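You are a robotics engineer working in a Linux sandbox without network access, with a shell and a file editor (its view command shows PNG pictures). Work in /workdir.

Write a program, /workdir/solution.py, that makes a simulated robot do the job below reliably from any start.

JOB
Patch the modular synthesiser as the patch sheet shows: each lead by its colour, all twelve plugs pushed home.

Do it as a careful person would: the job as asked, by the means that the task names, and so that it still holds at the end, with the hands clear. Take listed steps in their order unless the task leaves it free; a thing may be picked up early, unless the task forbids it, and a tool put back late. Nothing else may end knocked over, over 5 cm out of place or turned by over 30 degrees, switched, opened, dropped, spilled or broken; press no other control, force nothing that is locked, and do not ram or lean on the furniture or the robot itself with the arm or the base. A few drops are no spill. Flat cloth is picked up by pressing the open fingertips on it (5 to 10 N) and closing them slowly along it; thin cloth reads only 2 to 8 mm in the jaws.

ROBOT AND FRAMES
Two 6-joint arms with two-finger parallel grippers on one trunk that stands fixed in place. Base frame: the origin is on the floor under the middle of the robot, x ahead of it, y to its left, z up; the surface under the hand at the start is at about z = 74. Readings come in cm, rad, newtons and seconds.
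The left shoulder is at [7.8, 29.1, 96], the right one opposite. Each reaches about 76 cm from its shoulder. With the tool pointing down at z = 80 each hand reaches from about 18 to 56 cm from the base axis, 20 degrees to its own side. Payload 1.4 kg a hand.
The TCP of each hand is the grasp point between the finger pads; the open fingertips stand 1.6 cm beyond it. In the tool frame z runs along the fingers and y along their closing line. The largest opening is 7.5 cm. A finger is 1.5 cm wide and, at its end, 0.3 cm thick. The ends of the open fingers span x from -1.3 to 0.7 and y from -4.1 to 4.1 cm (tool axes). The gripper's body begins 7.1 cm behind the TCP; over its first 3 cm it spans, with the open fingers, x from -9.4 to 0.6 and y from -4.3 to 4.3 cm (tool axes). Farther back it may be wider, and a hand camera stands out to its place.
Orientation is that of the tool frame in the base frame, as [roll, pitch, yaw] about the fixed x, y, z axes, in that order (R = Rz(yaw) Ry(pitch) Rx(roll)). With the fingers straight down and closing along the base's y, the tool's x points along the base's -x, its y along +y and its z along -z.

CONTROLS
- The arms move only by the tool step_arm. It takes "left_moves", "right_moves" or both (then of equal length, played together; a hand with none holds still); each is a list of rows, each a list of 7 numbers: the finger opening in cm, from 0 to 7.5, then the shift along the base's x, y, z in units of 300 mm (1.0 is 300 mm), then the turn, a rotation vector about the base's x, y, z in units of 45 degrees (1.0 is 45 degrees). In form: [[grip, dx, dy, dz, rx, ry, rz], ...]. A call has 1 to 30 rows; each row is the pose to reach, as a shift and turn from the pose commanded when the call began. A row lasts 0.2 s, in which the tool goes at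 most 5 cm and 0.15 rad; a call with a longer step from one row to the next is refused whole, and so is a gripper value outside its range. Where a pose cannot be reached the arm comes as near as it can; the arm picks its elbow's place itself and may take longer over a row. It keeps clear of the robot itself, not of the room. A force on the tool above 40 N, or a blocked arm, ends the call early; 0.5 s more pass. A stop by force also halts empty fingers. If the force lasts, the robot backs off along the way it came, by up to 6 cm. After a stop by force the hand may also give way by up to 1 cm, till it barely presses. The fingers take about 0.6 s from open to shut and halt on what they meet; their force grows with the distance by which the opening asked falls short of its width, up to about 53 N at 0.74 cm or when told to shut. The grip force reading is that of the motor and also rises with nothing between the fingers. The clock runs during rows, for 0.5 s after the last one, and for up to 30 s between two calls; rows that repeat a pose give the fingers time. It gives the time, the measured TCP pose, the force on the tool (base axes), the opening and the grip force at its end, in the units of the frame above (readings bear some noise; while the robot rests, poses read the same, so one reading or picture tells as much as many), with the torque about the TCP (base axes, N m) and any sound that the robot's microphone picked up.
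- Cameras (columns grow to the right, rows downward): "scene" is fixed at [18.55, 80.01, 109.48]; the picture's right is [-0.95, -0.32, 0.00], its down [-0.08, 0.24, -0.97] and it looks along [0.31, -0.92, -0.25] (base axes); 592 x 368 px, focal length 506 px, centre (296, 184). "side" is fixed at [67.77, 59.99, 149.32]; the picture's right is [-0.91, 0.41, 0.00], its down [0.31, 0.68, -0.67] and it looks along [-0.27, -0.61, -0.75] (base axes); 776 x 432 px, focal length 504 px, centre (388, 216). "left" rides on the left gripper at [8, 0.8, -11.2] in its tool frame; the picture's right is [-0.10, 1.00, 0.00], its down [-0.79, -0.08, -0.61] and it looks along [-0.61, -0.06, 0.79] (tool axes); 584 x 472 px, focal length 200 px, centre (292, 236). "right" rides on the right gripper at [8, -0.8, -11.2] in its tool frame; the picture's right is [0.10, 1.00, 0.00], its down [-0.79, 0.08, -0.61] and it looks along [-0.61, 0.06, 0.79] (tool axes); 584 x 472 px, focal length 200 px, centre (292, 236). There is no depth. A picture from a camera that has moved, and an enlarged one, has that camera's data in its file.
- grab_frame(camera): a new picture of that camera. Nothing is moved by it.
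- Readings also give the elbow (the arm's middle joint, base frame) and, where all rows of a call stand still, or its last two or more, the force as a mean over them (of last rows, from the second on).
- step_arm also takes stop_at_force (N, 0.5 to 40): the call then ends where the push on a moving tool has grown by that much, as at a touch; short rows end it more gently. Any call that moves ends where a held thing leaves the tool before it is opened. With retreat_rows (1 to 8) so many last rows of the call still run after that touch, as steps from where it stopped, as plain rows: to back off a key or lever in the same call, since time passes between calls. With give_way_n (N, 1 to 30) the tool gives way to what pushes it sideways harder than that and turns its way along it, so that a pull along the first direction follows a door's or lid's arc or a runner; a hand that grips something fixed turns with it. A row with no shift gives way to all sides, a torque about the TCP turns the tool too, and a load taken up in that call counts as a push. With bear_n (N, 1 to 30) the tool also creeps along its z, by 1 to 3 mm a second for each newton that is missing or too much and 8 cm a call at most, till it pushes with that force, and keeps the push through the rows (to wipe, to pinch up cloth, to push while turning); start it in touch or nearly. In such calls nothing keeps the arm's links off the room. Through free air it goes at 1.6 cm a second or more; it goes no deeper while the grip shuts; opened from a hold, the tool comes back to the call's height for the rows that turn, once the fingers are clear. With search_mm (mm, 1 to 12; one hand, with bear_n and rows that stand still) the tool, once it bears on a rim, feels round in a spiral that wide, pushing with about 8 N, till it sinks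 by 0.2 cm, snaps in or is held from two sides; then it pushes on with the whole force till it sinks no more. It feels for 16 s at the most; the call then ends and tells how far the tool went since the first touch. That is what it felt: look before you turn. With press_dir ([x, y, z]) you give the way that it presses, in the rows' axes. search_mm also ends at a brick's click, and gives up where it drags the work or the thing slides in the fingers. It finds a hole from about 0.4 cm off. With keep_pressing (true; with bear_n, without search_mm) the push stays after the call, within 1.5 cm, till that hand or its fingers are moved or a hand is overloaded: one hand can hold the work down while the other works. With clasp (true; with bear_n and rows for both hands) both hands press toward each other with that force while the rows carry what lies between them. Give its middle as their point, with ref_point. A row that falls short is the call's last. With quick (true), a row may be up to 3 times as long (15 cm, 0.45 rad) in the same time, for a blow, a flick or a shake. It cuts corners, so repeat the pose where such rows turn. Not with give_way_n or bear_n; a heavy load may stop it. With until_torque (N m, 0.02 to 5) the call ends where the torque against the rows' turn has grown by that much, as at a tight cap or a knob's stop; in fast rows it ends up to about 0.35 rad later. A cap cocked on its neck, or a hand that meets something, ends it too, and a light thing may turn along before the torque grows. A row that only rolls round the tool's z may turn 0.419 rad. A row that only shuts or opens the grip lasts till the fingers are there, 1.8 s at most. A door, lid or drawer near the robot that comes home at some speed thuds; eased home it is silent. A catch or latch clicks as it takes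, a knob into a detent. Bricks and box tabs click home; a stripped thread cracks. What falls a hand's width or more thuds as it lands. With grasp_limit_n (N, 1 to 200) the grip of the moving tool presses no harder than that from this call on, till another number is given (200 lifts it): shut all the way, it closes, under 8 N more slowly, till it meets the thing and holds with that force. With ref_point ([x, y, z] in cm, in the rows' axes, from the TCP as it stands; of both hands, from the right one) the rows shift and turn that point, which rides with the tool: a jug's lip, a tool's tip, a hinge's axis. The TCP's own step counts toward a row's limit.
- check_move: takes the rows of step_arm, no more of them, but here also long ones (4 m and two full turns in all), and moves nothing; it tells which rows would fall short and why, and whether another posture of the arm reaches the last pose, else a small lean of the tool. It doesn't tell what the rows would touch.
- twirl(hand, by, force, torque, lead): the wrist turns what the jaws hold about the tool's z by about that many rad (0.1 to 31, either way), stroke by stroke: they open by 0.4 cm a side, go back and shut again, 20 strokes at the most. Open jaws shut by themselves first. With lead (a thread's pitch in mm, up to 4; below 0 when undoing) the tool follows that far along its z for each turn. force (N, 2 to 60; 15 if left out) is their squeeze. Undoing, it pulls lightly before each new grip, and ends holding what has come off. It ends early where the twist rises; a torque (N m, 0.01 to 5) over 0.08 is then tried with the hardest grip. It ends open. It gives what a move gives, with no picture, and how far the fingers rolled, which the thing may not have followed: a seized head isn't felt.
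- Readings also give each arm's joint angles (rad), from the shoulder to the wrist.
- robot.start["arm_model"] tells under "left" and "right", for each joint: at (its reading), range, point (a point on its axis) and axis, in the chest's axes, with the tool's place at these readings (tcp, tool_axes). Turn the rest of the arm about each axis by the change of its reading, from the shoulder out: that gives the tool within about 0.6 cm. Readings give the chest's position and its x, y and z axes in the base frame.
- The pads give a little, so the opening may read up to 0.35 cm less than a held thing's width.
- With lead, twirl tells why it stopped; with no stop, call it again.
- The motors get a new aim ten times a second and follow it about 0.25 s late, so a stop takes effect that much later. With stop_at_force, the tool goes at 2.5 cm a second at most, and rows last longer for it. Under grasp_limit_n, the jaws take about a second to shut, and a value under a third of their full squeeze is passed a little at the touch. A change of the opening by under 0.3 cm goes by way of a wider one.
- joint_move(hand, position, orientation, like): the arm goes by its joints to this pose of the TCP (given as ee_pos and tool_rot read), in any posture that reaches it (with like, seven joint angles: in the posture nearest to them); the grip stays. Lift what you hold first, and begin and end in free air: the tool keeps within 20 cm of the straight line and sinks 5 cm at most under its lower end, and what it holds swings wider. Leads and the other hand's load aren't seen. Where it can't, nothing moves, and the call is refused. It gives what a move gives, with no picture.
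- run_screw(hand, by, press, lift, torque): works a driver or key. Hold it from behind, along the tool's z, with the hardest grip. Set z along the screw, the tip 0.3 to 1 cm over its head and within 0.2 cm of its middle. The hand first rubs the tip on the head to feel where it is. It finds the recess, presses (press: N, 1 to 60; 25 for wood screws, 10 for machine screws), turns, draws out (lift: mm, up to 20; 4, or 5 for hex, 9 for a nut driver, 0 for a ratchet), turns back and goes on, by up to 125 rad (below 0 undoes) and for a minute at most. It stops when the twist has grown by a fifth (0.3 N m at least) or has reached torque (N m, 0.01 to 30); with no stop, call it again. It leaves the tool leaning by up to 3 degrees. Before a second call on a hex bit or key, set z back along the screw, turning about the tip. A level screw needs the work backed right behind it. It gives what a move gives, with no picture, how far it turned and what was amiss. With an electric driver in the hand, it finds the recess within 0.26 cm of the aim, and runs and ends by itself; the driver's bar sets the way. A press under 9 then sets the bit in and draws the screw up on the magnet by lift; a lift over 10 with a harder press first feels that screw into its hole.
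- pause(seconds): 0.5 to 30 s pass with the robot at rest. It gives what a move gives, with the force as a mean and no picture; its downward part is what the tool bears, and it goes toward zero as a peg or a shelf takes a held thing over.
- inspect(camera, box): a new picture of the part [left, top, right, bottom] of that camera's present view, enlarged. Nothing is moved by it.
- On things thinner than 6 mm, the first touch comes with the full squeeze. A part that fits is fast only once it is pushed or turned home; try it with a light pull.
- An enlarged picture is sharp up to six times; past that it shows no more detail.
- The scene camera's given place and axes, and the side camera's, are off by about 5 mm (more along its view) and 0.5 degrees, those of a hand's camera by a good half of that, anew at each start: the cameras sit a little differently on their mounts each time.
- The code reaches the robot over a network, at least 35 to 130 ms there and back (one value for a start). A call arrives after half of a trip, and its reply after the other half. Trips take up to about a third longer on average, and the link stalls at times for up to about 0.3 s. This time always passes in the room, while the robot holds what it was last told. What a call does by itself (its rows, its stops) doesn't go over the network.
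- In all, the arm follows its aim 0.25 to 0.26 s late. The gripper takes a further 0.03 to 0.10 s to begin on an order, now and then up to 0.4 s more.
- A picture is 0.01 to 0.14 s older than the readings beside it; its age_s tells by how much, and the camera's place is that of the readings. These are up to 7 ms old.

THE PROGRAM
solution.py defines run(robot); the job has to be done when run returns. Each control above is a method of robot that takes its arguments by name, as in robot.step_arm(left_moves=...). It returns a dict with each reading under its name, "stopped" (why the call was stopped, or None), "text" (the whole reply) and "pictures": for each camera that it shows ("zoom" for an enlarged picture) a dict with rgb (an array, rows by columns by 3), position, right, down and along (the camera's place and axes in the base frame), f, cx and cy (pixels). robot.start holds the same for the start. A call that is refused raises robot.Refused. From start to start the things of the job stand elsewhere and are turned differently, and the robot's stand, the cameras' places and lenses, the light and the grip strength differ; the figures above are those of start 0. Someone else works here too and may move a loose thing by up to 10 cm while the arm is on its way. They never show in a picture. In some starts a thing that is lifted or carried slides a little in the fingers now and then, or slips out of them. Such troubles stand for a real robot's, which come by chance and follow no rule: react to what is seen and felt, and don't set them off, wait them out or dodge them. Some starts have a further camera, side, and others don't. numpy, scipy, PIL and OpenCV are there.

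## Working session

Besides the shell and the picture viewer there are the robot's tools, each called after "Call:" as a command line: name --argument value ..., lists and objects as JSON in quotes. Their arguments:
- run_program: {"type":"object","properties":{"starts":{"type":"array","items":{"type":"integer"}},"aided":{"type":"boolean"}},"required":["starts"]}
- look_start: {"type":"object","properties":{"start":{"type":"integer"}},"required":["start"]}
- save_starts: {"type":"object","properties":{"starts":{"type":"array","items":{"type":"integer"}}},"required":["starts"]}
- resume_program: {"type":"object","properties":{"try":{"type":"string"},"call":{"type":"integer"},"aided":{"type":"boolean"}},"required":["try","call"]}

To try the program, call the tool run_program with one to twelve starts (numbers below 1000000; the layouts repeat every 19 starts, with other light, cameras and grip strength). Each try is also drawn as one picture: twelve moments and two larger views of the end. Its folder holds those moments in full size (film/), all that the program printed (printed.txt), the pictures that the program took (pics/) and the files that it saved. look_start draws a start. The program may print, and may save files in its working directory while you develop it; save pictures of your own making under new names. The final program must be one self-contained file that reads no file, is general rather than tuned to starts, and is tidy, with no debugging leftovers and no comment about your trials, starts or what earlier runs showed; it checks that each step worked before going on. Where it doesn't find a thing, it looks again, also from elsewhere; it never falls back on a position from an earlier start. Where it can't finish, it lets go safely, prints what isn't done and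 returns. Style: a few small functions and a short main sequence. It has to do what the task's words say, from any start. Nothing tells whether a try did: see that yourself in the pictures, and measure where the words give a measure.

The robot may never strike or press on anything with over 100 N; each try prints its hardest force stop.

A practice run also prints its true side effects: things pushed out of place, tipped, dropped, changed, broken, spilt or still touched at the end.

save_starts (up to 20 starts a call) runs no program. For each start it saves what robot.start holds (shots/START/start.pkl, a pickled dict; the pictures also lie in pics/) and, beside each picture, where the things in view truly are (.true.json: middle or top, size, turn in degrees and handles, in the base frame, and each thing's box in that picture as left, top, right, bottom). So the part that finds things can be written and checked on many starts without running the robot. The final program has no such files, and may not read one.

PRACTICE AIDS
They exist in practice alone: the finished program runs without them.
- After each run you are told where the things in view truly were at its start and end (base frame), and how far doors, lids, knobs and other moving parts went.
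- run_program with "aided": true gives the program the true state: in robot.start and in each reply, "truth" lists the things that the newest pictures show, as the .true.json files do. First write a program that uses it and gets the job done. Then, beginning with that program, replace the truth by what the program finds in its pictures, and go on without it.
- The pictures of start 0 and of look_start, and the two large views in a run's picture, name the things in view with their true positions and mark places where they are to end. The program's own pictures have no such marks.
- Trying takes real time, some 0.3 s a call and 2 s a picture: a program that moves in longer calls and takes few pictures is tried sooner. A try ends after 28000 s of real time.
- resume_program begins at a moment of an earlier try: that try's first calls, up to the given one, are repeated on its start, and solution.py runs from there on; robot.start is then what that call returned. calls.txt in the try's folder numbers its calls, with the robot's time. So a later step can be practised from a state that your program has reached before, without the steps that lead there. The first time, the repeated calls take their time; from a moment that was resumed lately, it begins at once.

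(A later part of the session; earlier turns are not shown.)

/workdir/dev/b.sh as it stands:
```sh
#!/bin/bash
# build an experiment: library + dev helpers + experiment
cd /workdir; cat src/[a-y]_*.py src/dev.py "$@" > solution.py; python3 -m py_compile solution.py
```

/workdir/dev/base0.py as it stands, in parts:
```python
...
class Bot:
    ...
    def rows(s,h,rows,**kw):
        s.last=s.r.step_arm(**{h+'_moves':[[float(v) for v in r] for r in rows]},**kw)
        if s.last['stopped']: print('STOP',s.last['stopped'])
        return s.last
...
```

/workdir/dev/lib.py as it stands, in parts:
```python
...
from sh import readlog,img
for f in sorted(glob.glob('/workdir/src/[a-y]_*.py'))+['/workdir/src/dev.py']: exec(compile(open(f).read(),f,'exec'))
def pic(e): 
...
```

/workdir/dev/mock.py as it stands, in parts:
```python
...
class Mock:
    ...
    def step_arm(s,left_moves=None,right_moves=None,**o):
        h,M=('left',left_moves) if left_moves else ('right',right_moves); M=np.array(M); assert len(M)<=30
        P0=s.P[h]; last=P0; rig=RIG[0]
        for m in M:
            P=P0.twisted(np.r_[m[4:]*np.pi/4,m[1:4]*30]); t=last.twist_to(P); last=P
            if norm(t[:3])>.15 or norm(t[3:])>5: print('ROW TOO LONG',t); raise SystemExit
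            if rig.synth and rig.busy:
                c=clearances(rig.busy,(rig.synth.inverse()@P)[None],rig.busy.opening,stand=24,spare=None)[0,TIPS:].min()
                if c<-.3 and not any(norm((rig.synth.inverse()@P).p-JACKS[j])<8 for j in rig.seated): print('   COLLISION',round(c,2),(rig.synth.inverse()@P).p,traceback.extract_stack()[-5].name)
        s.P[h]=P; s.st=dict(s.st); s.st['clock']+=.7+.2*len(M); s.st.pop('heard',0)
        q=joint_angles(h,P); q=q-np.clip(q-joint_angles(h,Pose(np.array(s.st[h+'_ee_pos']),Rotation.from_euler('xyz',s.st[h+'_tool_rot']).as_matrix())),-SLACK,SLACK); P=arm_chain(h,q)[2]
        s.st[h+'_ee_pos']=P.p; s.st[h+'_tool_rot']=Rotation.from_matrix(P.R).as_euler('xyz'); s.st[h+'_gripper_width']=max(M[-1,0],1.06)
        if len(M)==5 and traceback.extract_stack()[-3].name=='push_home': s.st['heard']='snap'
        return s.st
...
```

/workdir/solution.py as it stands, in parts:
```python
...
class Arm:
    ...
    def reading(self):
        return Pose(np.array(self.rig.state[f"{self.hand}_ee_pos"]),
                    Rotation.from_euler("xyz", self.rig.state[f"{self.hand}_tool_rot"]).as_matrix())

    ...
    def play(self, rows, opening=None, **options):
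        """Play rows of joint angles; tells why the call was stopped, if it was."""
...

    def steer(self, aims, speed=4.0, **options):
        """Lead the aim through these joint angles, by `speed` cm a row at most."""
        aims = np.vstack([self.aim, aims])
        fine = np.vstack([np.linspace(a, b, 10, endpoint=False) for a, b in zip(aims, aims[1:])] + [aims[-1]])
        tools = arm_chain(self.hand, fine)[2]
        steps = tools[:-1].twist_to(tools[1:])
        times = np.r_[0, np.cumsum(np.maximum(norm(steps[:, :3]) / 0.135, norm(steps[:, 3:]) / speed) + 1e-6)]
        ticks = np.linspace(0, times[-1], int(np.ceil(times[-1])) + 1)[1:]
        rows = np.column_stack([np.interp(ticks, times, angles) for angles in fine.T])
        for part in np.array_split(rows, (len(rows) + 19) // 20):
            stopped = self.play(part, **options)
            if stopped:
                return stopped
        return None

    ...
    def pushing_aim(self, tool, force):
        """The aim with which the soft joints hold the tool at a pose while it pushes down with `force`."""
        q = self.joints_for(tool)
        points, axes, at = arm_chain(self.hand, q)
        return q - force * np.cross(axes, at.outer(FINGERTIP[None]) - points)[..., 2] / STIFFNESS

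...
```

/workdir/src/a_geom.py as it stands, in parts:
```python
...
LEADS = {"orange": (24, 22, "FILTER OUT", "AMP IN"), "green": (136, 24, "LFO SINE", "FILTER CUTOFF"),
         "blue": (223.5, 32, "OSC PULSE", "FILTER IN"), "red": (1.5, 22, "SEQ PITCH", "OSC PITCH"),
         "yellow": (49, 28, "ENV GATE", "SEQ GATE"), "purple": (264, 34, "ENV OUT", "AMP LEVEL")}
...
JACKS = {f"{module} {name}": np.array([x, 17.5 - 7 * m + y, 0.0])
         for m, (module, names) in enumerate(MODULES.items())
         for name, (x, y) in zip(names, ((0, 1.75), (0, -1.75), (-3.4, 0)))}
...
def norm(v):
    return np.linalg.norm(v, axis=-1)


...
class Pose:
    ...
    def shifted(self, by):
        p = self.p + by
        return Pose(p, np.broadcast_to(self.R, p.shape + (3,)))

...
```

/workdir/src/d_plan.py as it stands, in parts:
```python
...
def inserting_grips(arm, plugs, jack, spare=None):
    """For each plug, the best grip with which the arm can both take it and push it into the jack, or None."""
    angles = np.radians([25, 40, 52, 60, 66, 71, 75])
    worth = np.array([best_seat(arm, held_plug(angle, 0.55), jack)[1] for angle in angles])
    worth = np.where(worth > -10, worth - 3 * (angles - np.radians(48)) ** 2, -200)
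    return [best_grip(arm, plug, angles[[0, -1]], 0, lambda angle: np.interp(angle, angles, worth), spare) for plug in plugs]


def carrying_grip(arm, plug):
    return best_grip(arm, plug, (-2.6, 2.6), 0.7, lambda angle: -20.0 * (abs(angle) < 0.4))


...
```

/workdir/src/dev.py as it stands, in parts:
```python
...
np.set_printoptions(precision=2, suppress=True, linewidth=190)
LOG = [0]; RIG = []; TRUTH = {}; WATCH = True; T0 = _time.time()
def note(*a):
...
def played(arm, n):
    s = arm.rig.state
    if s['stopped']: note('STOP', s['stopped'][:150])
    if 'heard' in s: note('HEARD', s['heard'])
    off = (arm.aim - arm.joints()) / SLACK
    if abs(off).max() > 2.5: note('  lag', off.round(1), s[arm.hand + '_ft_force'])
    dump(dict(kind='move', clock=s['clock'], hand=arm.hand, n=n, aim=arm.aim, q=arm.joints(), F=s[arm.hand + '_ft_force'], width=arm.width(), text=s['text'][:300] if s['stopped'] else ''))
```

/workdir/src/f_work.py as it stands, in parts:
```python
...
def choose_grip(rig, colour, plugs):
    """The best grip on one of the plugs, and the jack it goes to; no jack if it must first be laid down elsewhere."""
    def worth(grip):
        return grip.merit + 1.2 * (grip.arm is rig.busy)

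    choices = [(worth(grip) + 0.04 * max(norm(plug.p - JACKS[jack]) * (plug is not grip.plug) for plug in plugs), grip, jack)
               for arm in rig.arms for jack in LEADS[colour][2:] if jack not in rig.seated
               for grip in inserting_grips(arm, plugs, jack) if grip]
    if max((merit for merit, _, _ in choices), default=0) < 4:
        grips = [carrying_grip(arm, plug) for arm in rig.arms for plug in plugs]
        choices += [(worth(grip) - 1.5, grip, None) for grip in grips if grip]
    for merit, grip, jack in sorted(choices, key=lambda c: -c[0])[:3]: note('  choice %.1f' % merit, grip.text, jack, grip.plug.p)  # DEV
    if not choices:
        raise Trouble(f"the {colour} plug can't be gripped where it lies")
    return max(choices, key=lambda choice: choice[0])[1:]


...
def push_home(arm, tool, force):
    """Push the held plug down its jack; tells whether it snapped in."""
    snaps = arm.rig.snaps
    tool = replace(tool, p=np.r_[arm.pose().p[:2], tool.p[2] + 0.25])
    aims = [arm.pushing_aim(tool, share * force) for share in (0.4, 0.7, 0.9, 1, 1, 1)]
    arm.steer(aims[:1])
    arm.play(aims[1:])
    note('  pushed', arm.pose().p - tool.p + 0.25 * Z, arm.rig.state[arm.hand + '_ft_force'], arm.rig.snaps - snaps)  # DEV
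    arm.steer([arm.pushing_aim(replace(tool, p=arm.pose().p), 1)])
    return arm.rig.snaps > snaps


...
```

```bash
cd /workdir; python3 - <<'E'
s=open('/workdir/src/c_arm.py').read()
s=s.replace('''    def steer(self, aims, speed=4.0, **options):
        """Lead the aim through these joint angles, by `speed` cm a row at most."""''','''    def steer(self, aims, speed=4.0, hold=0, **options):
        """Lead the aim through these joint angles, by `speed` cm a row at most, and keep it for `hold` rows."""''')
s=s.replace("""        ticks = np.linspace(0, times[-1], int(np.ceil(times[-1])) + 1)[1:]
""","""        ticks = np.r_[np.linspace(0, times[-1], int(np.ceil(times[-1])) + 1)[1:], [times[-1]] * hold]
""")
open('/workdir/src/c_arm.py','w').write(s)
s=open('/workdir/src/f_work.py').read()
s=s.replace("""    aims = [arm.pushing_aim(tool, share * force) for share in (0.4, 0.7, 0.9, 1, 1, 1)]
    arm.steer(aims[:1])
    arm.play(aims[1:])
""","""    arm.steer([arm.pushing_aim(tool, force)], speed=3, hold=2)
""")
open('/workdir/src/f_work.py','w').write(s)
s=open('/workdir/dev/mock.py').read()
s=s.replace("            if rig.synth and rig.busy:","            if rig.synth and rig.busy and not {'enter','push_home','leave_plug'}&{f.name for f in traceback.extract_stack()}:")
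s=s.replace("        s.st[h+'_ee_pos']=P.p;","        if traceback.extract_stack()[-4].name in('enter','push_home'): P=RIG[0].busy.reading().shifted(-.3*Z)\n        s.st[h+'_ee_pos']=P.p;")
s=s.replace("if len(M)==5 and traceback.extract_stack()[-3].name=='push_home'","if traceback.extract_stack()[-4].name=='push_home'")
open('/workdir/dev/mock.py','w').write(s)
E
python3 dev/mock.py 0 2>&1 | grep -v -e settle -e ' way ' -e '  at ' -e lag -e 'in hand' -e 'from side' -e held -e width -e HEARD -e close -e pushed| cut -c1-170 | head -150
```

```text
#### layout 0
   4.8 panel 317 504 186 236 doubt 6.5 [-0.34 -0.26  0.41] [-1.35  2.13  0.32]
   4.8 SYNTH [53.9   7.54 79.  ] 0.4508220616766155
   4.8 ===== orange 0
   4.8 survey left [-16.   0.  26.] ['9.2', '9.0'] [-17.5    1.97  32.76]
   8.3 found orange [ 11.51 -18.23  -4.4 ] [ 0.02 -1.    0.  ]
   8.3   choice -0.4 r phi132 tilt-16 skew-2 e0.37 aside0.53 gap0.00 fault0.00 m1.1 None [ 11.51 -18.23  -4.4 ]
   8.3   choice -6.2 l phi-37 tilt7 skew18 e0.52 aside-0.02 gap0.67 fault0.81 m-5.9 None [ 11.51 -18.23  -4.4 ]
   8.3 survey right [-14.    -9.11  24.  ] ['11.3'] [-14.21 -10.45  24.4 ]
  25.0 place [-18.  -14.   -4.4] [-0. -1.  0.] 3.0
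  38.4 ===== orange 0
  38.4 survey right [-16.   0.  26.] ['9.2', '9.7'] [-17.96  -2.27  28.77]
  41.7 found orange [-18.  -14.   -4.4] [-0. -1.  0.]
  41.7 found orange [-18.   12.   -4.4] [ 0.  1. -0.]
  41.7   choice 8.7 r phi62 tilt0 skew0 e0.60 aside0.00 gap0.98 fault0.00 m6.1 AMP IN [-18.  -14.   -4.4]
  41.7   choice 8.5 r phi62 tilt0 skew0 e0.59 aside-0.01 gap0.97 fault0.00 m6.1 FILTER OUT [-18.  -14.   -4.4]
  41.7   choice 6.9 l phi59 tilt0 skew0 e0.59 aside0.00 gap0.80 fault0.00 m6.2 FILTER OUT [-18.   12.   -4.4]
  64.1 SEATED AMP IN orange [  0.   -15.75   1.  ] [-0. -0. -1.]
  64.1 ===== orange 1
  64.1 survey right [-16.   -9.8  26. ] ['10.3', '10.3'] [-17.37 -13.16  27.11]
  67.0 found orange [-9.06 -6.42 -3.4 ] [-0.57  0.59 -0.57]
  67.0   choice 7.1 r phi63 tilt23 skew0 e0.70 aside0.00 gap0.70 fault0.00 m5.9 FILTER OUT [-9.06 -6.42 -3.4 ]
  67.0   choice 5.8 l phi60 tilt27 skew0 e0.74 aside-0.00 gap0.70 fault0.00 m5.8 FILTER OUT [-9.06 -6.42 -3.4 ]
  86.8 SEATED FILTER OUT orange [  0.   -12.25   1.  ] [-0.  0. -1.]
  86.8 ===== green 0
  86.8 survey right [-16.   0.  26.] ['9.2', '9.1'] [-15.68  -1.16  24.99]
  92.6 survey right [ 2.  0. 26.] ['10.4', '10.4'] [-1.07 -6.23 28.66]
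  94.3 found green [ 16.19 -13.86  -4.4 ] [-0.01 -1.    0.  ]
  94.3 found green [16.41 14.53 -4.4 ] [0.01 1.   0.  ]
  94.3   choice 1.5 r phi131 tilt-27 skew-6 e0.22 aside0.03 gap0.40 fault0.00 m1.8 None [ 16.19 -13.86  -4.4 ]
  94.3   choice 1.4 l phi132 tilt5 skew34 e0.47 aside0.13 gap0.69 fault0.00 m2.9 None [16.41 14.53 -4.4 ]
  94.3   choice -6.5 l phi-40 tilt0 skew-11 e0.60 aside-0.00 gap1.17 fault0.80 m-5.0 None [ 16.19 -13.86  -4.4 ]
 101.6 place [-18.  -12.   -4.4] [-0. -1.  0.] 3.0
 115.2 ===== green 0
 115.2 survey right [-16.   0.  26.] ['9.3', '9.1'] [-22.25  -3.03  29.62]
 118.3 found green [-18.  -12.   -4.4] [-0. -1.  0.]
 118.3 found green [-18.   16.   -4.4] [ 0.  1. -0.]
 118.3   choice 8.5 r phi66 tilt0 skew0 e0.60 aside0.00 gap1.16 fault0.00 m6.1 FILTER CUTOFF [-18.  -12.   -4.4]
 118.3   choice 8.3 r phi65 tilt0 skew0 e0.60 aside0.01 gap1.15 fault0.00 m6.1 LFO SINE [-18.  -12.   -4.4]
 118.3   choice 6.8 l phi61 tilt0 skew0 e0.59 aside0.01 gap0.89 fault0.00 m6.1 LFO SINE [-18.   16.   -4.4]
 140.5 SEATED FILTER CUTOFF green [ -3.4 -10.5   1. ] [-0.  0. -1.]
 140.5 ===== green 1
 140.5 survey right [-16.   -5.2  26. ] ['9.9', '9.8'] [-19.64  -9.7   31.1 ]
 143.8 found green [-13.85   0.26  -3.4 ] [-0.57  0.59 -0.57]
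 143.8   choice 7.7 r phi45 tilt0 skew0 e0.75 aside0.00 gap1.06 fault0.00 m6.5 LFO SINE [-13.85   0.26  -3.4 ]
 143.8   choice 6.4 l phi52 tilt0 skew0 e0.75 aside0.00 gap1.76 fault0.00 m6.4 LFO SINE [-13.85   0.26  -3.4 ]
 163.2 SEATED LFO SINE green [-3.4 -3.5  1. ] [-0. -0. -1.]
 163.2 ===== blue 0
 163.2 survey right [-16.   0.  26.] ['9.3', '9.1'] [-15.53  -0.18  26.96]
 168.8 found blue [-14.19  14.58  -4.4 ] [-0.01  1.    0.  ]
 168.8 found blue [-13.67 -21.83  -4.4 ] [ 0.01 -1.    0.  ]
 168.8   choice 8.0 r phi59 tilt0 skew0 e0.59 aside-0.03 gap0.79 fault0.00 m6.2 OSC PULSE [-13.67 -21.83  -4.4 ]
 168.8   choice 7.5 l phi60 tilt0 skew0 e0.59 aside-0.00 gap0.88 fault0.00 m6.2 OSC PULSE [-14.19  14.58  -4.4 ]
 168.8   choice 7.5 r phi65 tilt0 skew0 e0.60 aside-0.02 gap1.14 fault0.00 m5.2 FILTER IN [-13.67 -21.83  -4.4 ]
 191.4 SEATED OSC PULSE blue [0.   8.75 1.  ] [-0. -0. -1.]
 191.4 ===== blue 1
 191.4 survey right [-16.     0.81  26.  ] ['9.1', '9.3'] [-15.2   -0.75  26.71]
 197.2 found blue [-16.02  -7.75  -3.4 ] [-0.57 -0.59 -0.57]
 197.2   choice 6.7 r phi47 tilt0 skew0 e0.75 aside-0.00 gap1.09 fault0.00 m5.5 FILTER IN [-16.02  -7.75  -3.4 ]
 197.2   choice 5.7 l phi49 tilt0 skew0 e0.74 aside-0.00 gap1.25 fault0.00 m5.7 FILTER IN [-16.02  -7.75  -3.4 ]
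 219.6 SEATED FILTER IN blue [ 0.   -8.75  1.  ] [-0. -0. -1.]
 219.6 ===== red 0
 219.6 survey right [-16.   0.  26.] ['9.4', '9.0'] [-21.92  -2.5   31.05]
 225.4 found red [-20.82  10.23  -4.4 ] [0. 1. 0.]
 225.4 found red [-20.93 -16.17  -4.4 ] [-0. -1.  0.]
 225.4   choice 8.1 r phi62 tilt0 skew0 e0.60 aside0.02 gap0.97 fault0.00 m6.0 SEQ PITCH [-20.93 -16.17  -4.4 ]
 225.4   choice 8.0 r phi66 tilt0 skew0 e0.59 aside0.01 gap1.16 fault0.00 m6.0 OSC PITCH [-20.93 -16.17  -4.4 ]
 225.4   choice 7.7 l phi59 tilt0 skew0 e0.60 aside0.01 gap0.80 fault0.00 m6.2 SEQ PITCH [-20.82  10.23  -4.4 ]
 248.0 SEATED SEQ PITCH red [ 0.   15.75  1.  ] [-0. -0. -1.]
 248.0 ===== red 1
 248.0 survey right [-16.    9.8  26. ] ['10.5', '9.7'] [-17.36  11.15  29.16]
 251.3 found red [-9.06  6.42 -3.4 ] [-0.57 -0.59 -0.57]
 251.3   choice 5.8 l phi65 tilt-21 skew0 e0.73 aside-0.00 gap0.72 fault0.00 m5.8 OSC PITCH [-9.06  6.42 -3.4 ]
 278.9 SEATED OSC PITCH red [ 0.   12.25  1.  ] [ 0.  0. -1.]
 278.9 ===== yellow 0
 278.9 survey left [-16.   0.  26.] ['9.1', '9.4'] [-19.1    0.64  26.6 ]
 282.0 found yellow [-16.44   7.99  -4.4 ] [0.07 1.   0.  ]
 282.0 found yellow [-18.69 -24.29  -4.4 ] [-0.07 -1.    0.  ]
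 282.0   choice 9.2 l phi58 tilt0 skew0 e0.59 aside-0.03 gap0.79 fault0.00 m6.2 SEQ GATE [-16.44   7.99  -4.4 ]
 282.0   choice 8.1 l phi62 tilt0 skew0 e0.60 aside0.03 gap0.96 fault0.00 m5.5 ENV GATE [-16.44   7.99  -4.4 ]
 282.0   choice 6.7 r phi60 tilt0 skew0 e0.60 aside-0.01 gap0.86 fault0.00 m6.0 SEQ GATE [-18.69 -24.29  -4.4 ]
 305.0 SEATED SEQ GATE yellow [-3.4 17.5  1. ] [-0.  0. -1.]
 305.0 ===== yellow 1
 305.0 survey left [-16.     6.79  26.  ] ['9.6', '9.0'] [-18.59   7.68  29.05]
 307.9 found yellow [-16.64   3.87  -3.4 ] [-0.57 -0.59 -0.57]
 307.9   choice 6.9 l phi61 tilt0 skew0 e0.75 aside0.00 gap3.41 fault0.00 m5.7 ENV GATE [-16.64   3.87  -3.4 ]
 307.9   choice 5.6 r phi64 tilt0 skew0 e0.74 aside-0.00 gap3.35 fault0.00 m5.6 ENV GATE [-16.64   3.87  -3.4 ]
 328.3 SEATED ENV GATE yellow [0.   5.25 1.  ] [ 0.  0. -1.]
 328.3 ===== purple 0
 328.3 survey left [-16.   0.  26.] ['9.1', '9.6'] [-15.8   -0.54  25.86]
 331.4 found purple [-8.86 17.83 -4.4 ] [0.03 1.   0.  ]
 331.4 found purple [ -9.96 -20.46  -4.4 ] [-0.03 -1.    0.  ]
 331.4   choice 7.2 l phi70 tilt7 skew0 e0.50 aside0.01 gap0.70 fault0.00 m5.0 ENV OUT [-8.86 17.83 -4.4 ]
 331.4   choice 6.7 l phi71 tilt6 skew0 e0.50 aside0.03 gap0.69 fault0.00 m5.1 AMP LEVEL [-8.86 17.83 -4.4 ]
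 331.4   choice 6.6 r phi70 tilt-7 skew0 e0.50 aside-0.03 gap0.75 fault0.00 m5.2 AMP LEVEL [ -9.96 -20.46  -4.4 ]
 355.2 SEATED ENV OUT purple [-3.4  3.5  1. ] [-0.  0. -1.]
 355.2 ===== purple 1
 355.2 survey left [-16.   0.  26.] ['9.3', '9.1'] [-19.58  -0.09  26.92]
 358.3 found purple [-20.82 -14.43  -3.4 ] [-0.57 -0.59 -0.57]
 358.3   choice 7.7 l phi50 tilt0 skew0 e0.75 aside0.00 gap3.33 fault0.00 m6.5 AMP LEVEL [-20.82 -14.43  -3.4 ]
 358.3   choice 6.4 r phi50 tilt0 skew0 e0.74 aside0.00 gap3.36 fault0.00 m6.4 AMP LEVEL [-20.82 -14.43  -3.4 ]
 377.9 SEATED AMP LEVEL purple [ -3.4 -17.5   1. ] [-0.  0. -1.]
 377.9 survey left [-20.    -0.44  17.  ] ['11.7', '11.1'] [-20.49  -0.62  15.64]
 379.8 heights {'AMP IN': 0.2, 'FILTER OUT': 0.2, 'FILTER CUTOFF': 0.2, 'LFO SINE': 0.2, 'OSC PULSE': 0.2, 'FILTER IN': 0.2, 'SEQ PITCH': 0.2, 'OSC PITCH': 0.2, 'SEQ GATE
All twelve plugs are home.
cpu 25.985170125961304
```

```bash
cd /workdir; sed -i 's/worth(grip) + 0.04 \* max/worth(grip) + 0.12 * max/; s/default=0) < 4:/default=0) < 6:/' src/f_work.py
python3 - <<'E'
s=open('/workdir/src/f_work.py').read()
old=s[s.index("    def worth(grip):"):s.index("    for merit, grip, jack in sorted")]
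new='''    def worth(grip, jack=None):
        moved = norm(grip.plug.p - JACKS[jack]) - min(norm(plug.p - JACKS[jack]) for plug in plugs) if jack else 15
        return grip.merit + 1.2 * (grip.arm is rig.busy) - 0.12 * moved

    choices = [(worth(grip, jack), grip, jack) for arm in rig.arms for jack in LEADS[colour][2:] if jack not in rig.seated
               for grip in inserting_grips(arm, plugs, jack) if grip]
    if max((merit for merit, _, _ in choices), default=0) < 3.5:
        grips = [carrying_grip(arm, plug) for arm in rig.arms for plug in plugs]
        choices += [(worth(grip), grip, None) for grip in grips if grip]
'''
open('/workdir/src/f_work.py','w').write(s.replace(old,new))
s=open('/workdir/src/dev.py').read()
s=s.replace("    if s['stopped']: note","    if s['clock'] > LIMIT: raise SystemExit\n    if s['stopped']: note").replace("WATCH = True;","WATCH = True; LIMIT = 2000;")
open('/workdir/src/dev.py','w').write(s)
E
echo "LIMIT = 125" > dev/x.py; bash dev/b.sh dev/x.py
```

```text
(no output)
```

Call:
run_program --starts '[0,2,5,9]' --aided true

```text
start 0: the program ran to its end; ended at 126 s after 108 calls; force stops 0; side effects: none; picture: runs/010_start0/film.png
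truly, at the start (base frame, cm): red patch lead middle [33.1, 4.4, 74.3]; red plug middle [33.0, 17.6, 74.6], turned 1.0 degrees; red plug middle [33.1, -8.8, 74.6], turned 180.0 degrees; yellow patch lead middle [36.3, -0.7, 74.3]; yellow plug middle [37.4, 15.4, 74.6], turned 176.0 degrees; yellow plug middle [35.4, -16.9, 74.6], turned -3.0 degrees; blue patch lead middle [39.9, 3.8, 74.3]; blue plug middle [39.6, 22.0, 74.6], turned -179.0 degrees; blue plug middle [40.4, -14.4, 74.6], turned 2.0 degrees; green patch lead middle [70.3, 8.0, 74.3]; green plug middle [70.2, 22.2, 74.6], turned 0.0 degrees; green plug middle [70.2, -6.2, 74.6], turned 180.0 degrees; purple patch lead middle [44.5, 6.1, 74.3]; purple plug middle [44.9, 25.3, 74.6], turned 177.0 degrees; purple plug middle [44.1, -13.0, 74.6], turned 0.0 degrees; orange patch lead middle [65.2, 2.6, 74.3]
truly, at the end (base frame, cm): red patch lead middle [33.1, 4.4, 74.3]; red plug middle [33.0, 17.6, 74.6], turned 1.0 degrees; red plug middle [33.1, -8.8, 74.6], turned 180.0 degrees; yellow patch lead middle [36.3, -0.7, 74.3]; yellow plug middle [37.4, 15.4, 74.6], turned 176.0 degrees; yellow plug middle [35.4, -16.9, 74.6], turned -3.0 degrees; blue patch lead middle [39.9, 3.8, 74.3]; blue plug middle [39.6, 22.0, 74.6], turned -179.0 degrees; blue plug middle [40.4, -14.4, 74.6], turned 2.0 degrees; green patch lead middle [70.3, 8.0, 74.3]; green plug middle [70.2, 22.2, 74.6], turned 0.0 degrees; green plug middle [70.2, -6.2, 74.6], turned 180.0 degrees; purple patch lead middle [44.5, 6.1, 74.3]; purple plug middle [44.9, 25.3, 74.6], turned 177.0 degrees; purple plug middle [44.1, -13.0, 74.6], turned 0.0 degrees; orange patch lead middle [65.2, 2.6, 74.3]
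'8.6'] [-0.16  6.2  27.33]
 113.7 way cost 1.0 (1.0) [0. 0. 0.] [-5.  0.  0.]
 117.5   lag [ 0.8  2.  -2.9  3.2 -1.7 -1.1] [-3.9, 2.1, -0.4]
 117.5 pic 68 left  real 212
 117.5 panel 246 504 147 236 doubt 1.2 [-0.05 -0.16 -0.02] [-0.06 -0.05  0.03]
 117.5 guess green 0.93 [14.82 -0.59  8.37] [ 0.46 -0.26 -0.85]
 117.5 guess green 0.87 [14.62 12.95 -1.21] [ 0.22  0.83 -0.51]
 117.5 guess green 0.85 [ 12.91 -10.39   1.68] [ 0.22 -0.83 -0.51]
 117.5 guess green 0.66 [ -6.84 -24.54   1.98] [1. 0. 0.]
 117.5 guess green 0.65 [ -6.17 -26.9    1.98] [-0. -1.  0.]
 117.5 guess green 0.43 [ -9.93 -34.49  -4.09] [-0.22 -0.83 -0.51]
 117.5 pic 69 left  real 213
 117.5 guess green 0.98 [15.2  -0.78  7.86] [ 0.46 -0.26 -0.85]
 117.5   fit green 2 14 [12.4   0.56 11.52] [ 0.56 -0.34 -0.76]
 117.5   fit green 1 13 [12.58  0.37 11.26] [ 0.54 -0.39 -0.74]
 117.5 pic 70 left  real 215
 117.5 guess green 1.00 [14.66 12.98 -1.21] [ 0.22  0.83 -0.51]
 117.5   fit green 4 13 [15.28 13.42 -2.48] [ 0.24  0.84 -0.48]
 117.5   fit green 6 23 [16.03 13.76 -3.86] [ 0.21  0.9  -0.38]
 117.5   flat? [ 0.38 -0.54] 22.0
 117.5 found green [16.03 13.76 -3.86] [ 0.21  0.9  -0.38] | err [-0.34 -0.8   0.54] tilt 68/90
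 117.5 pic 71 left  real 216
 117.5 guess green 1.00 [ 16.07 -14.21  -4.4 ] [-0. -1.  0.]
 117.5   fit green 6 23 [ 16.47 -14.86  -5.22] [ 0.01 -1.   -0.03]
 117.5   fit green 6 9 [ 13.01 -10.41   1.6 ] [ 0.24 -0.84 -0.48]
 117.5   flat? [0.03 0.82] 3.9
 117.5 found green [ 16.09 -14.35  -4.46] [-0.   -1.   -0.01] | err [ 0.   -0.51 -0.06] tilt 90/90
 117.5   choice 6.7 l phi61 tilt28 skew0 e0.75 aside0.00 gap0.79 fault0.00 m5.9 LFO SINE [16.03 13.76 -3.86]
 117.5   choice 5.8 l phi59 tilt28 skew0 e0.75 aside-0.01 gap0.70 fault0.00 m5.9 FILTER CUTOFF [16.03 13.76 -3.86]
 117.5 way cost 0.9 (0.9) [0. 0. 0.] [0. 0. 3.]
 121.6   lag [ 1.   0.8  0.7 -0.2 -1.6 -3.2] [4.2, -0.7, 0.3]
 121.6 pic 72 left  real 220
 121.6 panel 298 440 110 206 doubt 2.1 [-0.1  -0.18 -0.16] [-0.17  0.23  0.06]
 121.6 pic 73 left  real 222
 121.6 guess green 1.00 [16.4  13.95 -3.89] [ 0.37  0.37 -0.85]
 121.6   fit green 4 18 [16.54 13.91 -4.22] [ 0.34  0.59 -0.73]
 121.6   fit green 6 25 [16.64 13.82 -4.45] [ 0.01  1.   -0.01]
 121.6   flat? [0.01 0.05] 0.0
 121.6 close green [16.62 13.83 -4.41] [ 0.01  1.   -0.  ] | err [ 0.25 -0.73 -0.01] tilt 90/90
 121.6   choice 2.7 l phi135 tilt6 skew28 e0.48 aside-0.04 gap0.87 fault0.00 m3.3 None [16.62 13.83 -4.41]
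 121.6 way cost 0.4 (0.4) [0. 0. 3.] [0. 0. 3.]

start 2: the program ran to its end; ended at 126 s after 84 calls; force stops 0; side effects: sy orange b is still touched; sy orange lead is still touched; picture: runs/010_start2/film.png
truly, at the start (base frame, cm): red patch lead middle [33.9, 19.8, 74.3]; red plug middle [24.5, 29.1, 74.6], turned 46.0 degrees; red plug middle [43.2, 10.5, 74.6], turned -135.0 degrees; yellow patch lead middle [32.3, 27.0, 74.3]; yellow plug middle [21.1, 38.7, 74.6], turned -136.0 degrees; yellow plug middle [43.6, 15.4, 74.6], turned 44.0 degrees; blue patch lead middle [34.9, 29.2, 74.3]; blue plug middle [22.1, 42.1, 74.6], turned -135.0 degrees; blue plug middle [47.9, 16.3, 74.6], turned 45.0 degrees; green patch lead middle [54.6, 51.8, 74.3]; green plug middle [44.5, 61.8, 74.6], turned 45.0 degrees; green plug middle [64.6, 41.7, 74.6], turned -135.0 degrees; purple patch lead middle [37.5, 30.8, 74.3]; purple plug middle [23.9, 44.4, 74.6], turned -136.0 degrees; purple plug middle [51.1, 17.3, 74.6], turned 46.0 degrees; orange patch lead middle [54.0, 48.2, 74.3]
truly, at the end (base frame, cm): red patch lead middle [33.9, 19.8, 74.3]; red plug middle [24.5, 29.1, 74.6], turned 46.0 degrees; red plug middle [43.2, 10.5, 74.6], turned -135.0 degrees; yellow patch lead middle [32.3, 27.0, 74.3]; yellow plug middle [21.1, 38.7, 74.6], turned -136.0 degrees; yellow plug middle [43.6, 15.4, 74.6], turned 44.0 degrees; blue patch lead middle [34.9, 29.2, 74.3]; blue plug middle [22.1, 42.1, 74.6], turned -135.0 degrees; blue plug middle [47.9, 16.3, 74.6], turned 45.0 degrees; green patch lead middle [54.6, 51.8, 74.3]; green plug middle [44.5, 61.8, 74.6], turned 45.0 degrees; green plug middle [64.6, 41.7, 74.6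], turned -135.0 degrees; purple patch lead middle [37.2, 30.6, 74.3]; purple plug middle [23.9, 44.4, 74.6], turned -165.0 degrees; purple plug middle [50.7, 17.0, 74.6], turned 59.0 degrees; orange patch lead middle [41.9, 33.1, 86.3]
0.01  0.03 -1.  ]
  62.4 in hand orange [  0.06 -12.05   5.32] [ 0.01  0.03 -1.  ]
  64.6 settle [ 0.01 -0.03  0.08] [-0.17  0.01  0.13]
  64.6 pic 26 scene  real 118
  64.6   fit orange 6 11 [ -0.29 -12.24   3.16] [-0.03  0.   -1.  ]
  64.6 from side orange [ -0.29 -12.24   3.16] [-0.03  0.   -1.  ]
  64.6 held [ 0.2   0.01 -0.01] [-0.47  0.21  0.74]
  67.0 settle [-0.11  0.01 -0.04] [ 0.04  0.15 -0.22]
  69.3   at [ 0.17 -0.07  1.36] [-0.1, -0.1, 1.9]
  70.3   lag [ 0.1  2.5  1.6  8.3 -5.  -0.1] [0.1, 0.2, 4.2]
  70.3   at [ 0.12 -0.05  1.25] [0.1, 0.2, 4.2]
  71.3   lag [ 0.3  3.5  2.6 10.9 -6.7  0.4] [-1.8, 0.8, 7.5]
  71.3   at [ 0.04 -0.12  1.16] [-1.8, 0.8, 7.5]
  72.0   lag [ 0.4  3.5  2.4 11.5 -7.2  0.2] [-1.1, 1.0, 7.7]
  72.0   at [-0.04 -0.16  1.14] [-1.1, 1.0, 7.7]
  72.0 pic 27 scene search real 148
  88.8   lag [  1.4   2.9   0.5  19.6 -10.7  -1.7] [-1.3, -1.0, 9.9]
  88.8   at [ 0.07 -0.07  1.06] [-1.3, -1.0, 9.9]
  90.4   lag [ 1.9 -1.7 -3.5  6.9 -1.7  0.7] [-0.1, -0.7, -1.0]
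  90.4 way cost 0.0 (0.0) [0. 0. 0.] [0. 0. 0.]
  91.2   lag [ 1.5 -1.7 -3.2  6.2  0.3  1.6] [1.4, -1.0, -0.8]
  91.2 pic 28 left  real 215
  91.2 panel 172 330 99 184 doubt 2.3 [ 0.1   0.1  -0.21] [-0.09 -0.05 -0.08]
  91.2 pic 29 left  real 217
  91.2   fit orange 5 8 [ -0.19 -12.12   4.57] [ 0.03  0.   -1.  ]
  91.2 in hand orange [ -0.19 -12.12   4.57] [ 0.03  0.   -1.  ]
  93.6 settle [ 0.17 -0.01  0.25] [-0.28 -0.17  0.05]
  93.6 pic 30 scene  real 224
  93.6   fit orange 6 11 [ -0.33 -12.23   3.05] [-0.01  0.01 -1.  ]
  93.6 from side orange [ -0.33 -12.23   3.05] [-0.01  0.01 -1.  ]
  93.6 held [ 0.13  0.04 -0.02] [-0.24 -1.05  0.41]
  96.4 settle [ 0.25 -0.02  0.29] [-0.27 -0.11  0.08]
  98.2   at [-0.12 -0.15  1.27] [-2.6, -1.4, 3.0]
  99.4   lag [ 1.3  2.5  1.5  7.9 -5.2 -0.2] [-0.7, 0.6, 8.7]
  99.4   at [-0.37 -0.29  1.15] [-0.7, 0.6, 8.7]
 100.4   lag [-0.   3.5  2.4 10.7 -6.9  0.2] [-1.0, -0.3, 8.7]
 100.4   at [-0.43 -0.28  1.09] [-1.0, -0.3, 8.7]
 101.2   lag [ 0.3  3.5  2.4 11.1 -7.6  0. ] [1.6, 0.4, 7.8]
 101.2   at [-0.45 -0.31  1.11] [1.6, 0.4, 7.8]
 101.2 pic 31 scene search real 246
 118.0   lag [-1.4  3.7  1.1 15.5 -6.2 -3.8] [-2.2, -0.6, 9.0]
 118.0   at [-0.2  -0.09  1.09] [-2.2, -0.6, 9.0]
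 119.5   lag [-1.4 -1.3 -2.5  4.2  1.2 -3.1] [0.9, -0.8, -2.5]
orange: the orange plug doesn't enter FILTER OUT
 119.5 pic 32 side trouble real 296
 119.5 place [-2.3 14.   0.6] [0. 1. 0.] 3.0
 122.9   lag [-1.6  1.7 -4.5  3.8 -0.5 -1.3] [-3.1, 0.7, -1.9]

start 5: the program ran to its end; ended at 126 s after 97 calls; force stops 0; side effects: none; picture: runs/010_start5/film.png
truly, at the start (base frame, cm): red patch lead middle [33.0, -2.0, 74.3]; red plug middle [33.1, 11.2, 74.6], turned 0.0 degrees; red plug middle [32.8, -15.2, 74.6], turned 179.0 degrees; yellow patch lead middle [36.0, 1.4, 74.3]; yellow plug middle [35.9, 17.6, 74.6], turned -179.0 degrees; yellow plug middle [36.4, -14.8, 74.6], turned 1.0 degrees; blue patch lead middle [38.6, -4.7, 74.3]; blue plug middle [39.7, 13.5, 74.6], turned 176.0 degrees; blue plug middle [37.7, -22.9, 74.6], turned -3.0 degrees; green patch lead middle [65.1, -11.6, 74.5]; green plug middle [67.9, -25.5, 74.6], turned -171.0 degrees; purple patch lead middle [42.8, -7.5, 74.3]; purple plug middle [42.7, 11.7, 74.6], turned 179.0 degrees; purple plug middle [42.9, -26.7, 74.6], turned 1.0 degrees; orange patch lead middle [65.0, 3.0, 74.3]; orange plug middle [66.3, 16.1, 74.6], turned -5.0 degrees
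truly, at the end (base frame, cm): red patch lead middle [33.0, -2.0, 74.3]; red plug middle [33.1, 11.2, 74.6], turned 0.0 degrees; red plug middle [32.8, -15.2, 74.6], turned 179.0 degrees; yellow patch lead middle [36.0, 1.4, 74.3]; yellow plug middle [35.9, 17.6, 74.6], turned -179.0 degrees; yellow plug middle [36.4, -14.8, 74.6], turned 1.0 degrees; blue patch lead middle [38.6, -4.7, 74.3]; blue plug middle [39.7, 13.5, 74.6], turned 176.0 degrees; blue plug middle [37.7, -22.9, 74.6], turned -3.0 degrees; green patch lead middle [67.8, -3.6, 74.3]; green plug middle [69.5, -17.7, 74.6], turned 160.0 degrees; purple patch lead middle [43.0, -7.5, 74.3]; purple plug middle [42.7, 11.6, 74.6], turned 174.0 degrees; purple plug middle [42.9, -26.7, 74.6], turned 6.0 degrees; orange patch lead middle [46.7, 5.4, 78.2]; orange plug middle [50.5, 17.8, 79.6], turned 178.0 degrees
5]
 107.3 guess orange 0.60 [18.27 -3.48  2.72] [ 0.83  0.22 -0.51]
 107.3 guess orange 0.43 [  7.77 -22.13  -1.3 ] [ 0.83 -0.22 -0.51]
 107.3 pic 50 left  real 207
 107.3 guess orange 1.00 [-8.99 -4.7  -4.4 ] [-0.22 -0.83 -0.51]
 107.3   fit orange 6 26 [-8.89 -4.72 -5.05] [-0.26 -0.85 -0.45]
 107.3   fit orange 5 15 [-9.31 -4.94 -2.49] [-0.13 -0.65 -0.75]
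 107.3   flat? [0.45 0.65] 10.2
 107.3 found orange [-9.01 -4.82 -4.46] [-0.34 -0.94  0.03] | err [ -8.04 -24.26  -5.06] tilt 88/90
 107.3 pic 51 left  real 209
 107.3 guess orange 0.65 [-4.18  9.6  -3.89] [ 0.26  0.46 -0.85]
 107.3 guess orange 0.43 [-5.49  7.75 -4.4 ] [ 0.97 -0.26  0.  ]
 107.3   fit orange 1 2 [-4.18  9.58 -3.9 ] [ 0.27  0.45 -0.85]
 107.3   fit orange 0 4 [-4.63  7.35 -4.42] [ 0.02 -0.53 -0.85]
 107.3 pic 52 left  real 210
 107.3 guess orange 0.98 [22.94 -3.07 -0.68] [ 0.83  0.22 -0.51]
 107.3   fit orange 1 13 [22.93 -3.11 -0.66] [ 0.79  0.12 -0.61]
 107.3   fit orange 2 8 [18.26 -3.6   2.81] [ 0.86  0.22 -0.45]
 107.3 pic 53 left  real 211
 107.3 guess orange 0.60 [  1.83 -18.6    6.33] [ 0.26 -0.46 -0.85]
 107.3   fit orange 3 8 [  1.93 -18.6    6.14] [ 0.39 -0.4  -0.83]
 107.3   fit orange 3 13 [  7.92 -22.11  -1.27] [ 0.93 -0.22 -0.28]
 107.3   choice 3.3 l phi-97 tilt0 skew17 e0.54 aside0.00 gap0.85 fault0.00 m3.9 None [-9.01 -4.82 -4.46]
 107.3   choice 2.7 r phi128 tilt0 skew0 e0.54 aside0.01 gap0.92 fault0.00 m4.5 None [-9.01 -4.82 -4.46]
 107.3 way cost 0.8 (0.8) [0. 0. 0.] [0. 0. 0.]
 117.6 pic 54 left  real 222
 117.6 panel 221 264 110 120 doubt 2.4 [ 0.16 -0.2   0.05] [-0.11  0.28 -0.3 ]
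 117.6 pic 55 left  real 223
 117.6 guess orange 1.00 [-8.66 -4.52 -2.97] [-0.22 -0.83 -0.51]
 117.6   fit orange 6 30 [-9.09 -4.95 -4.53] [-0.3  -0.9  -0.31]
 117.6   fit orange 5 25 [-9.11 -4.97 -4.6 ] [-0.3  -0.91 -0.28]
 117.6   flat? [0.31 0.13] 56.5
 117.6 pic 56 scene  real 224
 117.6   fit orange 6 26 [-8.94 -5.   -4.21] [-0.29 -0.91 -0.31]
 117.6   fit orange 6 26 [-9.07 -4.92 -4.44] [-0.3  -0.9  -0.31]
 117.6 close orange [-9.07 -4.92 -4.44] [-0.3  -0.9  -0.31] | err [ -8.1  -24.37  -5.04] tilt 72/90
 117.6   choice 5.9 l phi69 tilt-24 skew0 e0.50 aside-0.11 gap0.70 fault0.00 m4.7 FILTER OUT [-9.07 -4.92 -4.44]
 117.6   choice 5.9 l phi69 tilt-26 skew0 e0.49 aside-0.00 gap0.72 fault0.01 m4.7 AMP IN [-9.07 -4.92 -4.44]
 117.6   choice 4.9 r phi70 tilt-24 skew0 e0.48 aside-0.03 gap0.70 fault0.00 m4.9 FILTER OUT [-9.07 -4.92 -4.44]
 117.6 way cost 0.4 (0.4) [0. 0. 0.] [0. 0. 3.]

start 9: the program ran to its end; ended at 125 s after 103 calls; force stops 0; side effects: sy case is still touched; picture: runs/010_start9/film.png
truly, at the start (base frame, cm): red patch lead middle [33.5, -11.8, 74.3]; red plug middle [34.0, 1.4, 74.6], turned -2.0 degrees; red plug middle [32.8, -25.0, 74.6], turned 177.0 degrees; yellow patch lead middle [36.5, -0.2, 74.3]; yellow plug middle [36.3, 16.0, 74.6], turned -179.0 degrees; yellow plug middle [36.9, -16.4, 74.6], turned 2.0 degrees; blue patch lead middle [40.3, -4.1, 74.3]; blue plug middle [40.4, 14.1, 74.6], turned 180.0 degrees; blue plug middle [40.4, -22.3, 74.6], turned 0.0 degrees; green patch lead middle [69.7, -12.5, 74.3]; green plug middle [69.6, 1.7, 74.6], turned 1.0 degrees; green plug middle [69.7, -26.7, 74.6], turned 180.0 degrees; purple patch lead middle [44.3, -3.1, 74.3]; purple plug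 middle [45.1, 16.1, 74.6], turned 176.0 degrees; purple plug middle [43.6, -22.2, 74.6], turned -1.0 degrees; orange patch lead middle [67.3, -1.3, 74.3]
truly, at the end (base frame, cm): red patch lead middle [33.5, -11.8, 74.3]; red plug middle [34.0, 1.4, 74.6], turned -2.0 degrees; red plug middle [32.8, -25.0, 74.6], turned 177.0 degrees; yellow patch lead middle [36.5, -0.2, 74.3]; yellow plug middle [36.3, 16.0, 74.6], turned -179.0 degrees; yellow plug middle [36.9, -16.4, 74.6], turned 2.0 degrees; blue patch lead middle [40.3, -4.1, 74.3]; blue plug middle [40.4, 14.1, 74.6], turned 180.0 degrees; blue plug middle [40.4, -22.3, 74.6], turned 0.0 degrees; green patch lead middle [69.7, -12.5, 74.3]; green plug middle [70.4, 1.7, 74.6], turned 167.0 degrees; green plug middle [69.8, -26.7, 74.6], turned 4.0 degrees; purple patch lead middle [44.3, -3.1, 74.3]; purple plug middle [45.1, 16.1, 74.6], turned 176.0 degrees; purple plug middle [43.6, -22.2, 74.6], turned -1.0 degrees; orange patch lead middle [51.3, 3.9, 79.3]
26  0.46 -0.85]
 108.0 guess orange 0.54 [-1.27 18.68 -4.71] [ 0.22  0.83 -0.51]
 108.0 guess orange 0.50 [-1.48 12.31 -4.91] [ 0.46  0.26 -0.85]
 108.0 guess orange 0.44 [-1.57 20.33 -3.89] [ 0.37 -0.37 -0.85]
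 108.0   fit orange 1 5 [-6.87 13.75  8.43] [ 0.39  0.48 -0.79]
 108.0   fit orange 1 3 [-2.94 15.85 -1.8 ] [ 0.31 -0.34 -0.89]
 108.0 pic 56 right  real 205
 108.0 guess orange 0.85 [-3.87 18.64  2.29] [0.26 0.97 0.  ]
 108.0 guess orange 0.84 [-3.   25.21 -4.91] [ 0.14  0.51 -0.85]
 108.0 guess orange 0.57 [-1.39 18.5  -4.4 ] [ 0.22  0.83 -0.51]
 108.0 guess orange 0.53 [-1.47 16.65 -4.4 ] [ 0.26  0.46 -0.85]
 108.0 guess orange 0.51 [-2.01 12.06 -3.89] [ 0.46  0.26 -0.85]
 108.0   fit orange 4 19 [-3.39 19.54  0.96] [ 0.15  0.98 -0.14]
 108.0   fit orange 0 4 [-7.   13.72  9.31] [ 0.32  0.83 -0.46]
 108.0   flat? [ 0.14 -0.36] 5.4
 108.0 found orange [-3.22 19.81  0.57] [ 0.09  1.   -0.01]
 108.0 pic 57 right  real 206
 108.0 guess orange 0.91 [-4.58 -3.73  8.99] [ 0.46 -0.26 -0.85]
 108.0 guess orange 0.55 [ 1.86 -2.84 -4.91] [ 0.26  0.46 -0.85]
 108.0 guess orange 0.54 [ 0.28  2.85 -4.91] [ 0.26  0.46 -0.85]
 108.0 guess orange 0.51 [ 0.68 -0.77 -3.89] [ 0.37  0.37 -0.85]
 108.0 guess orange 0.46 [-0.71  5.09 -4.91] [ 0.51  0.14 -0.85]
 108.0   fit orange 0 0 [-4.58 -3.73  8.99] [ 0.46 -0.26 -0.85]
 108.0   fit orange 0 5 [-0.12 -0.91 -1.41] [ 0.35  0.54 -0.77]
 108.0   choice 5.8 l phi68 tilt0 skew0 e0.57 aside0.03 gap1.30 fault0.00 m5.8 FILTER OUT [-3.22 19.81  0.57]
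 108.0   choice 5.8 l phi66 tilt1 skew0 e0.55 aside0.01 gap1.18 fault0.00 m5.8 AMP IN [-3.22 19.81  0.57]
 108.0 way cost 2.0 (2.0) [0. 0. 0.] [0. 0. 0.]
 116.9   lag [-3.8 -1.1  2.3 -2.9  2.7 -0.2] [1.0, -1.3, 1.1]
 116.9 way cost 2.1 (2.1) [0. 0. 0.] [0. 0. 0.]
 121.1   lag [-0.7 -0.2  3.1 -2.5  1.5  1.1] [-3.5, 3.2, -0.3]
 121.1 pic 58 left  real 217
 121.1 panel 128 504 98 236 doubt 1.8 [-0.37 -0.73  0.17] [ 0.07 -0.21  0.  ]
 121.1 pic 59 left  real 219
 121.1 guess orange 0.95 [-3.01 19.77  2.96] [ 0.14  0.51 -0.85]
 121.1 guess orange 0.60 [ 0.26 21.76  0.51] [ 0.86  0.   -0.51]
 121.1 guess orange 0.58 [-4.16 21.53 -4.4 ] [-0.26  0.97  0.  ]
 121.1 guess orange 0.51 [-3.96 15.3  -3.89] [-0.14 -0.51 -0.85]
 121.1   fit orange 2 21 [-3.27 19.76  0.79] [ 0.07  0.81 -0.59]
 121.1   fit orange 6 22 [-3.26 19.82  0.76] [0.13 0.99 0.05]
 121.1   flat? [-0.05 -0.16] 0.5
 121.1 close orange [-3.26 19.84  0.64] [0.13 0.99 0.  ]
 124.0 settle [ 0.11 -0.05  0.1 ] [-0.07 -0.56 -0.09]
```

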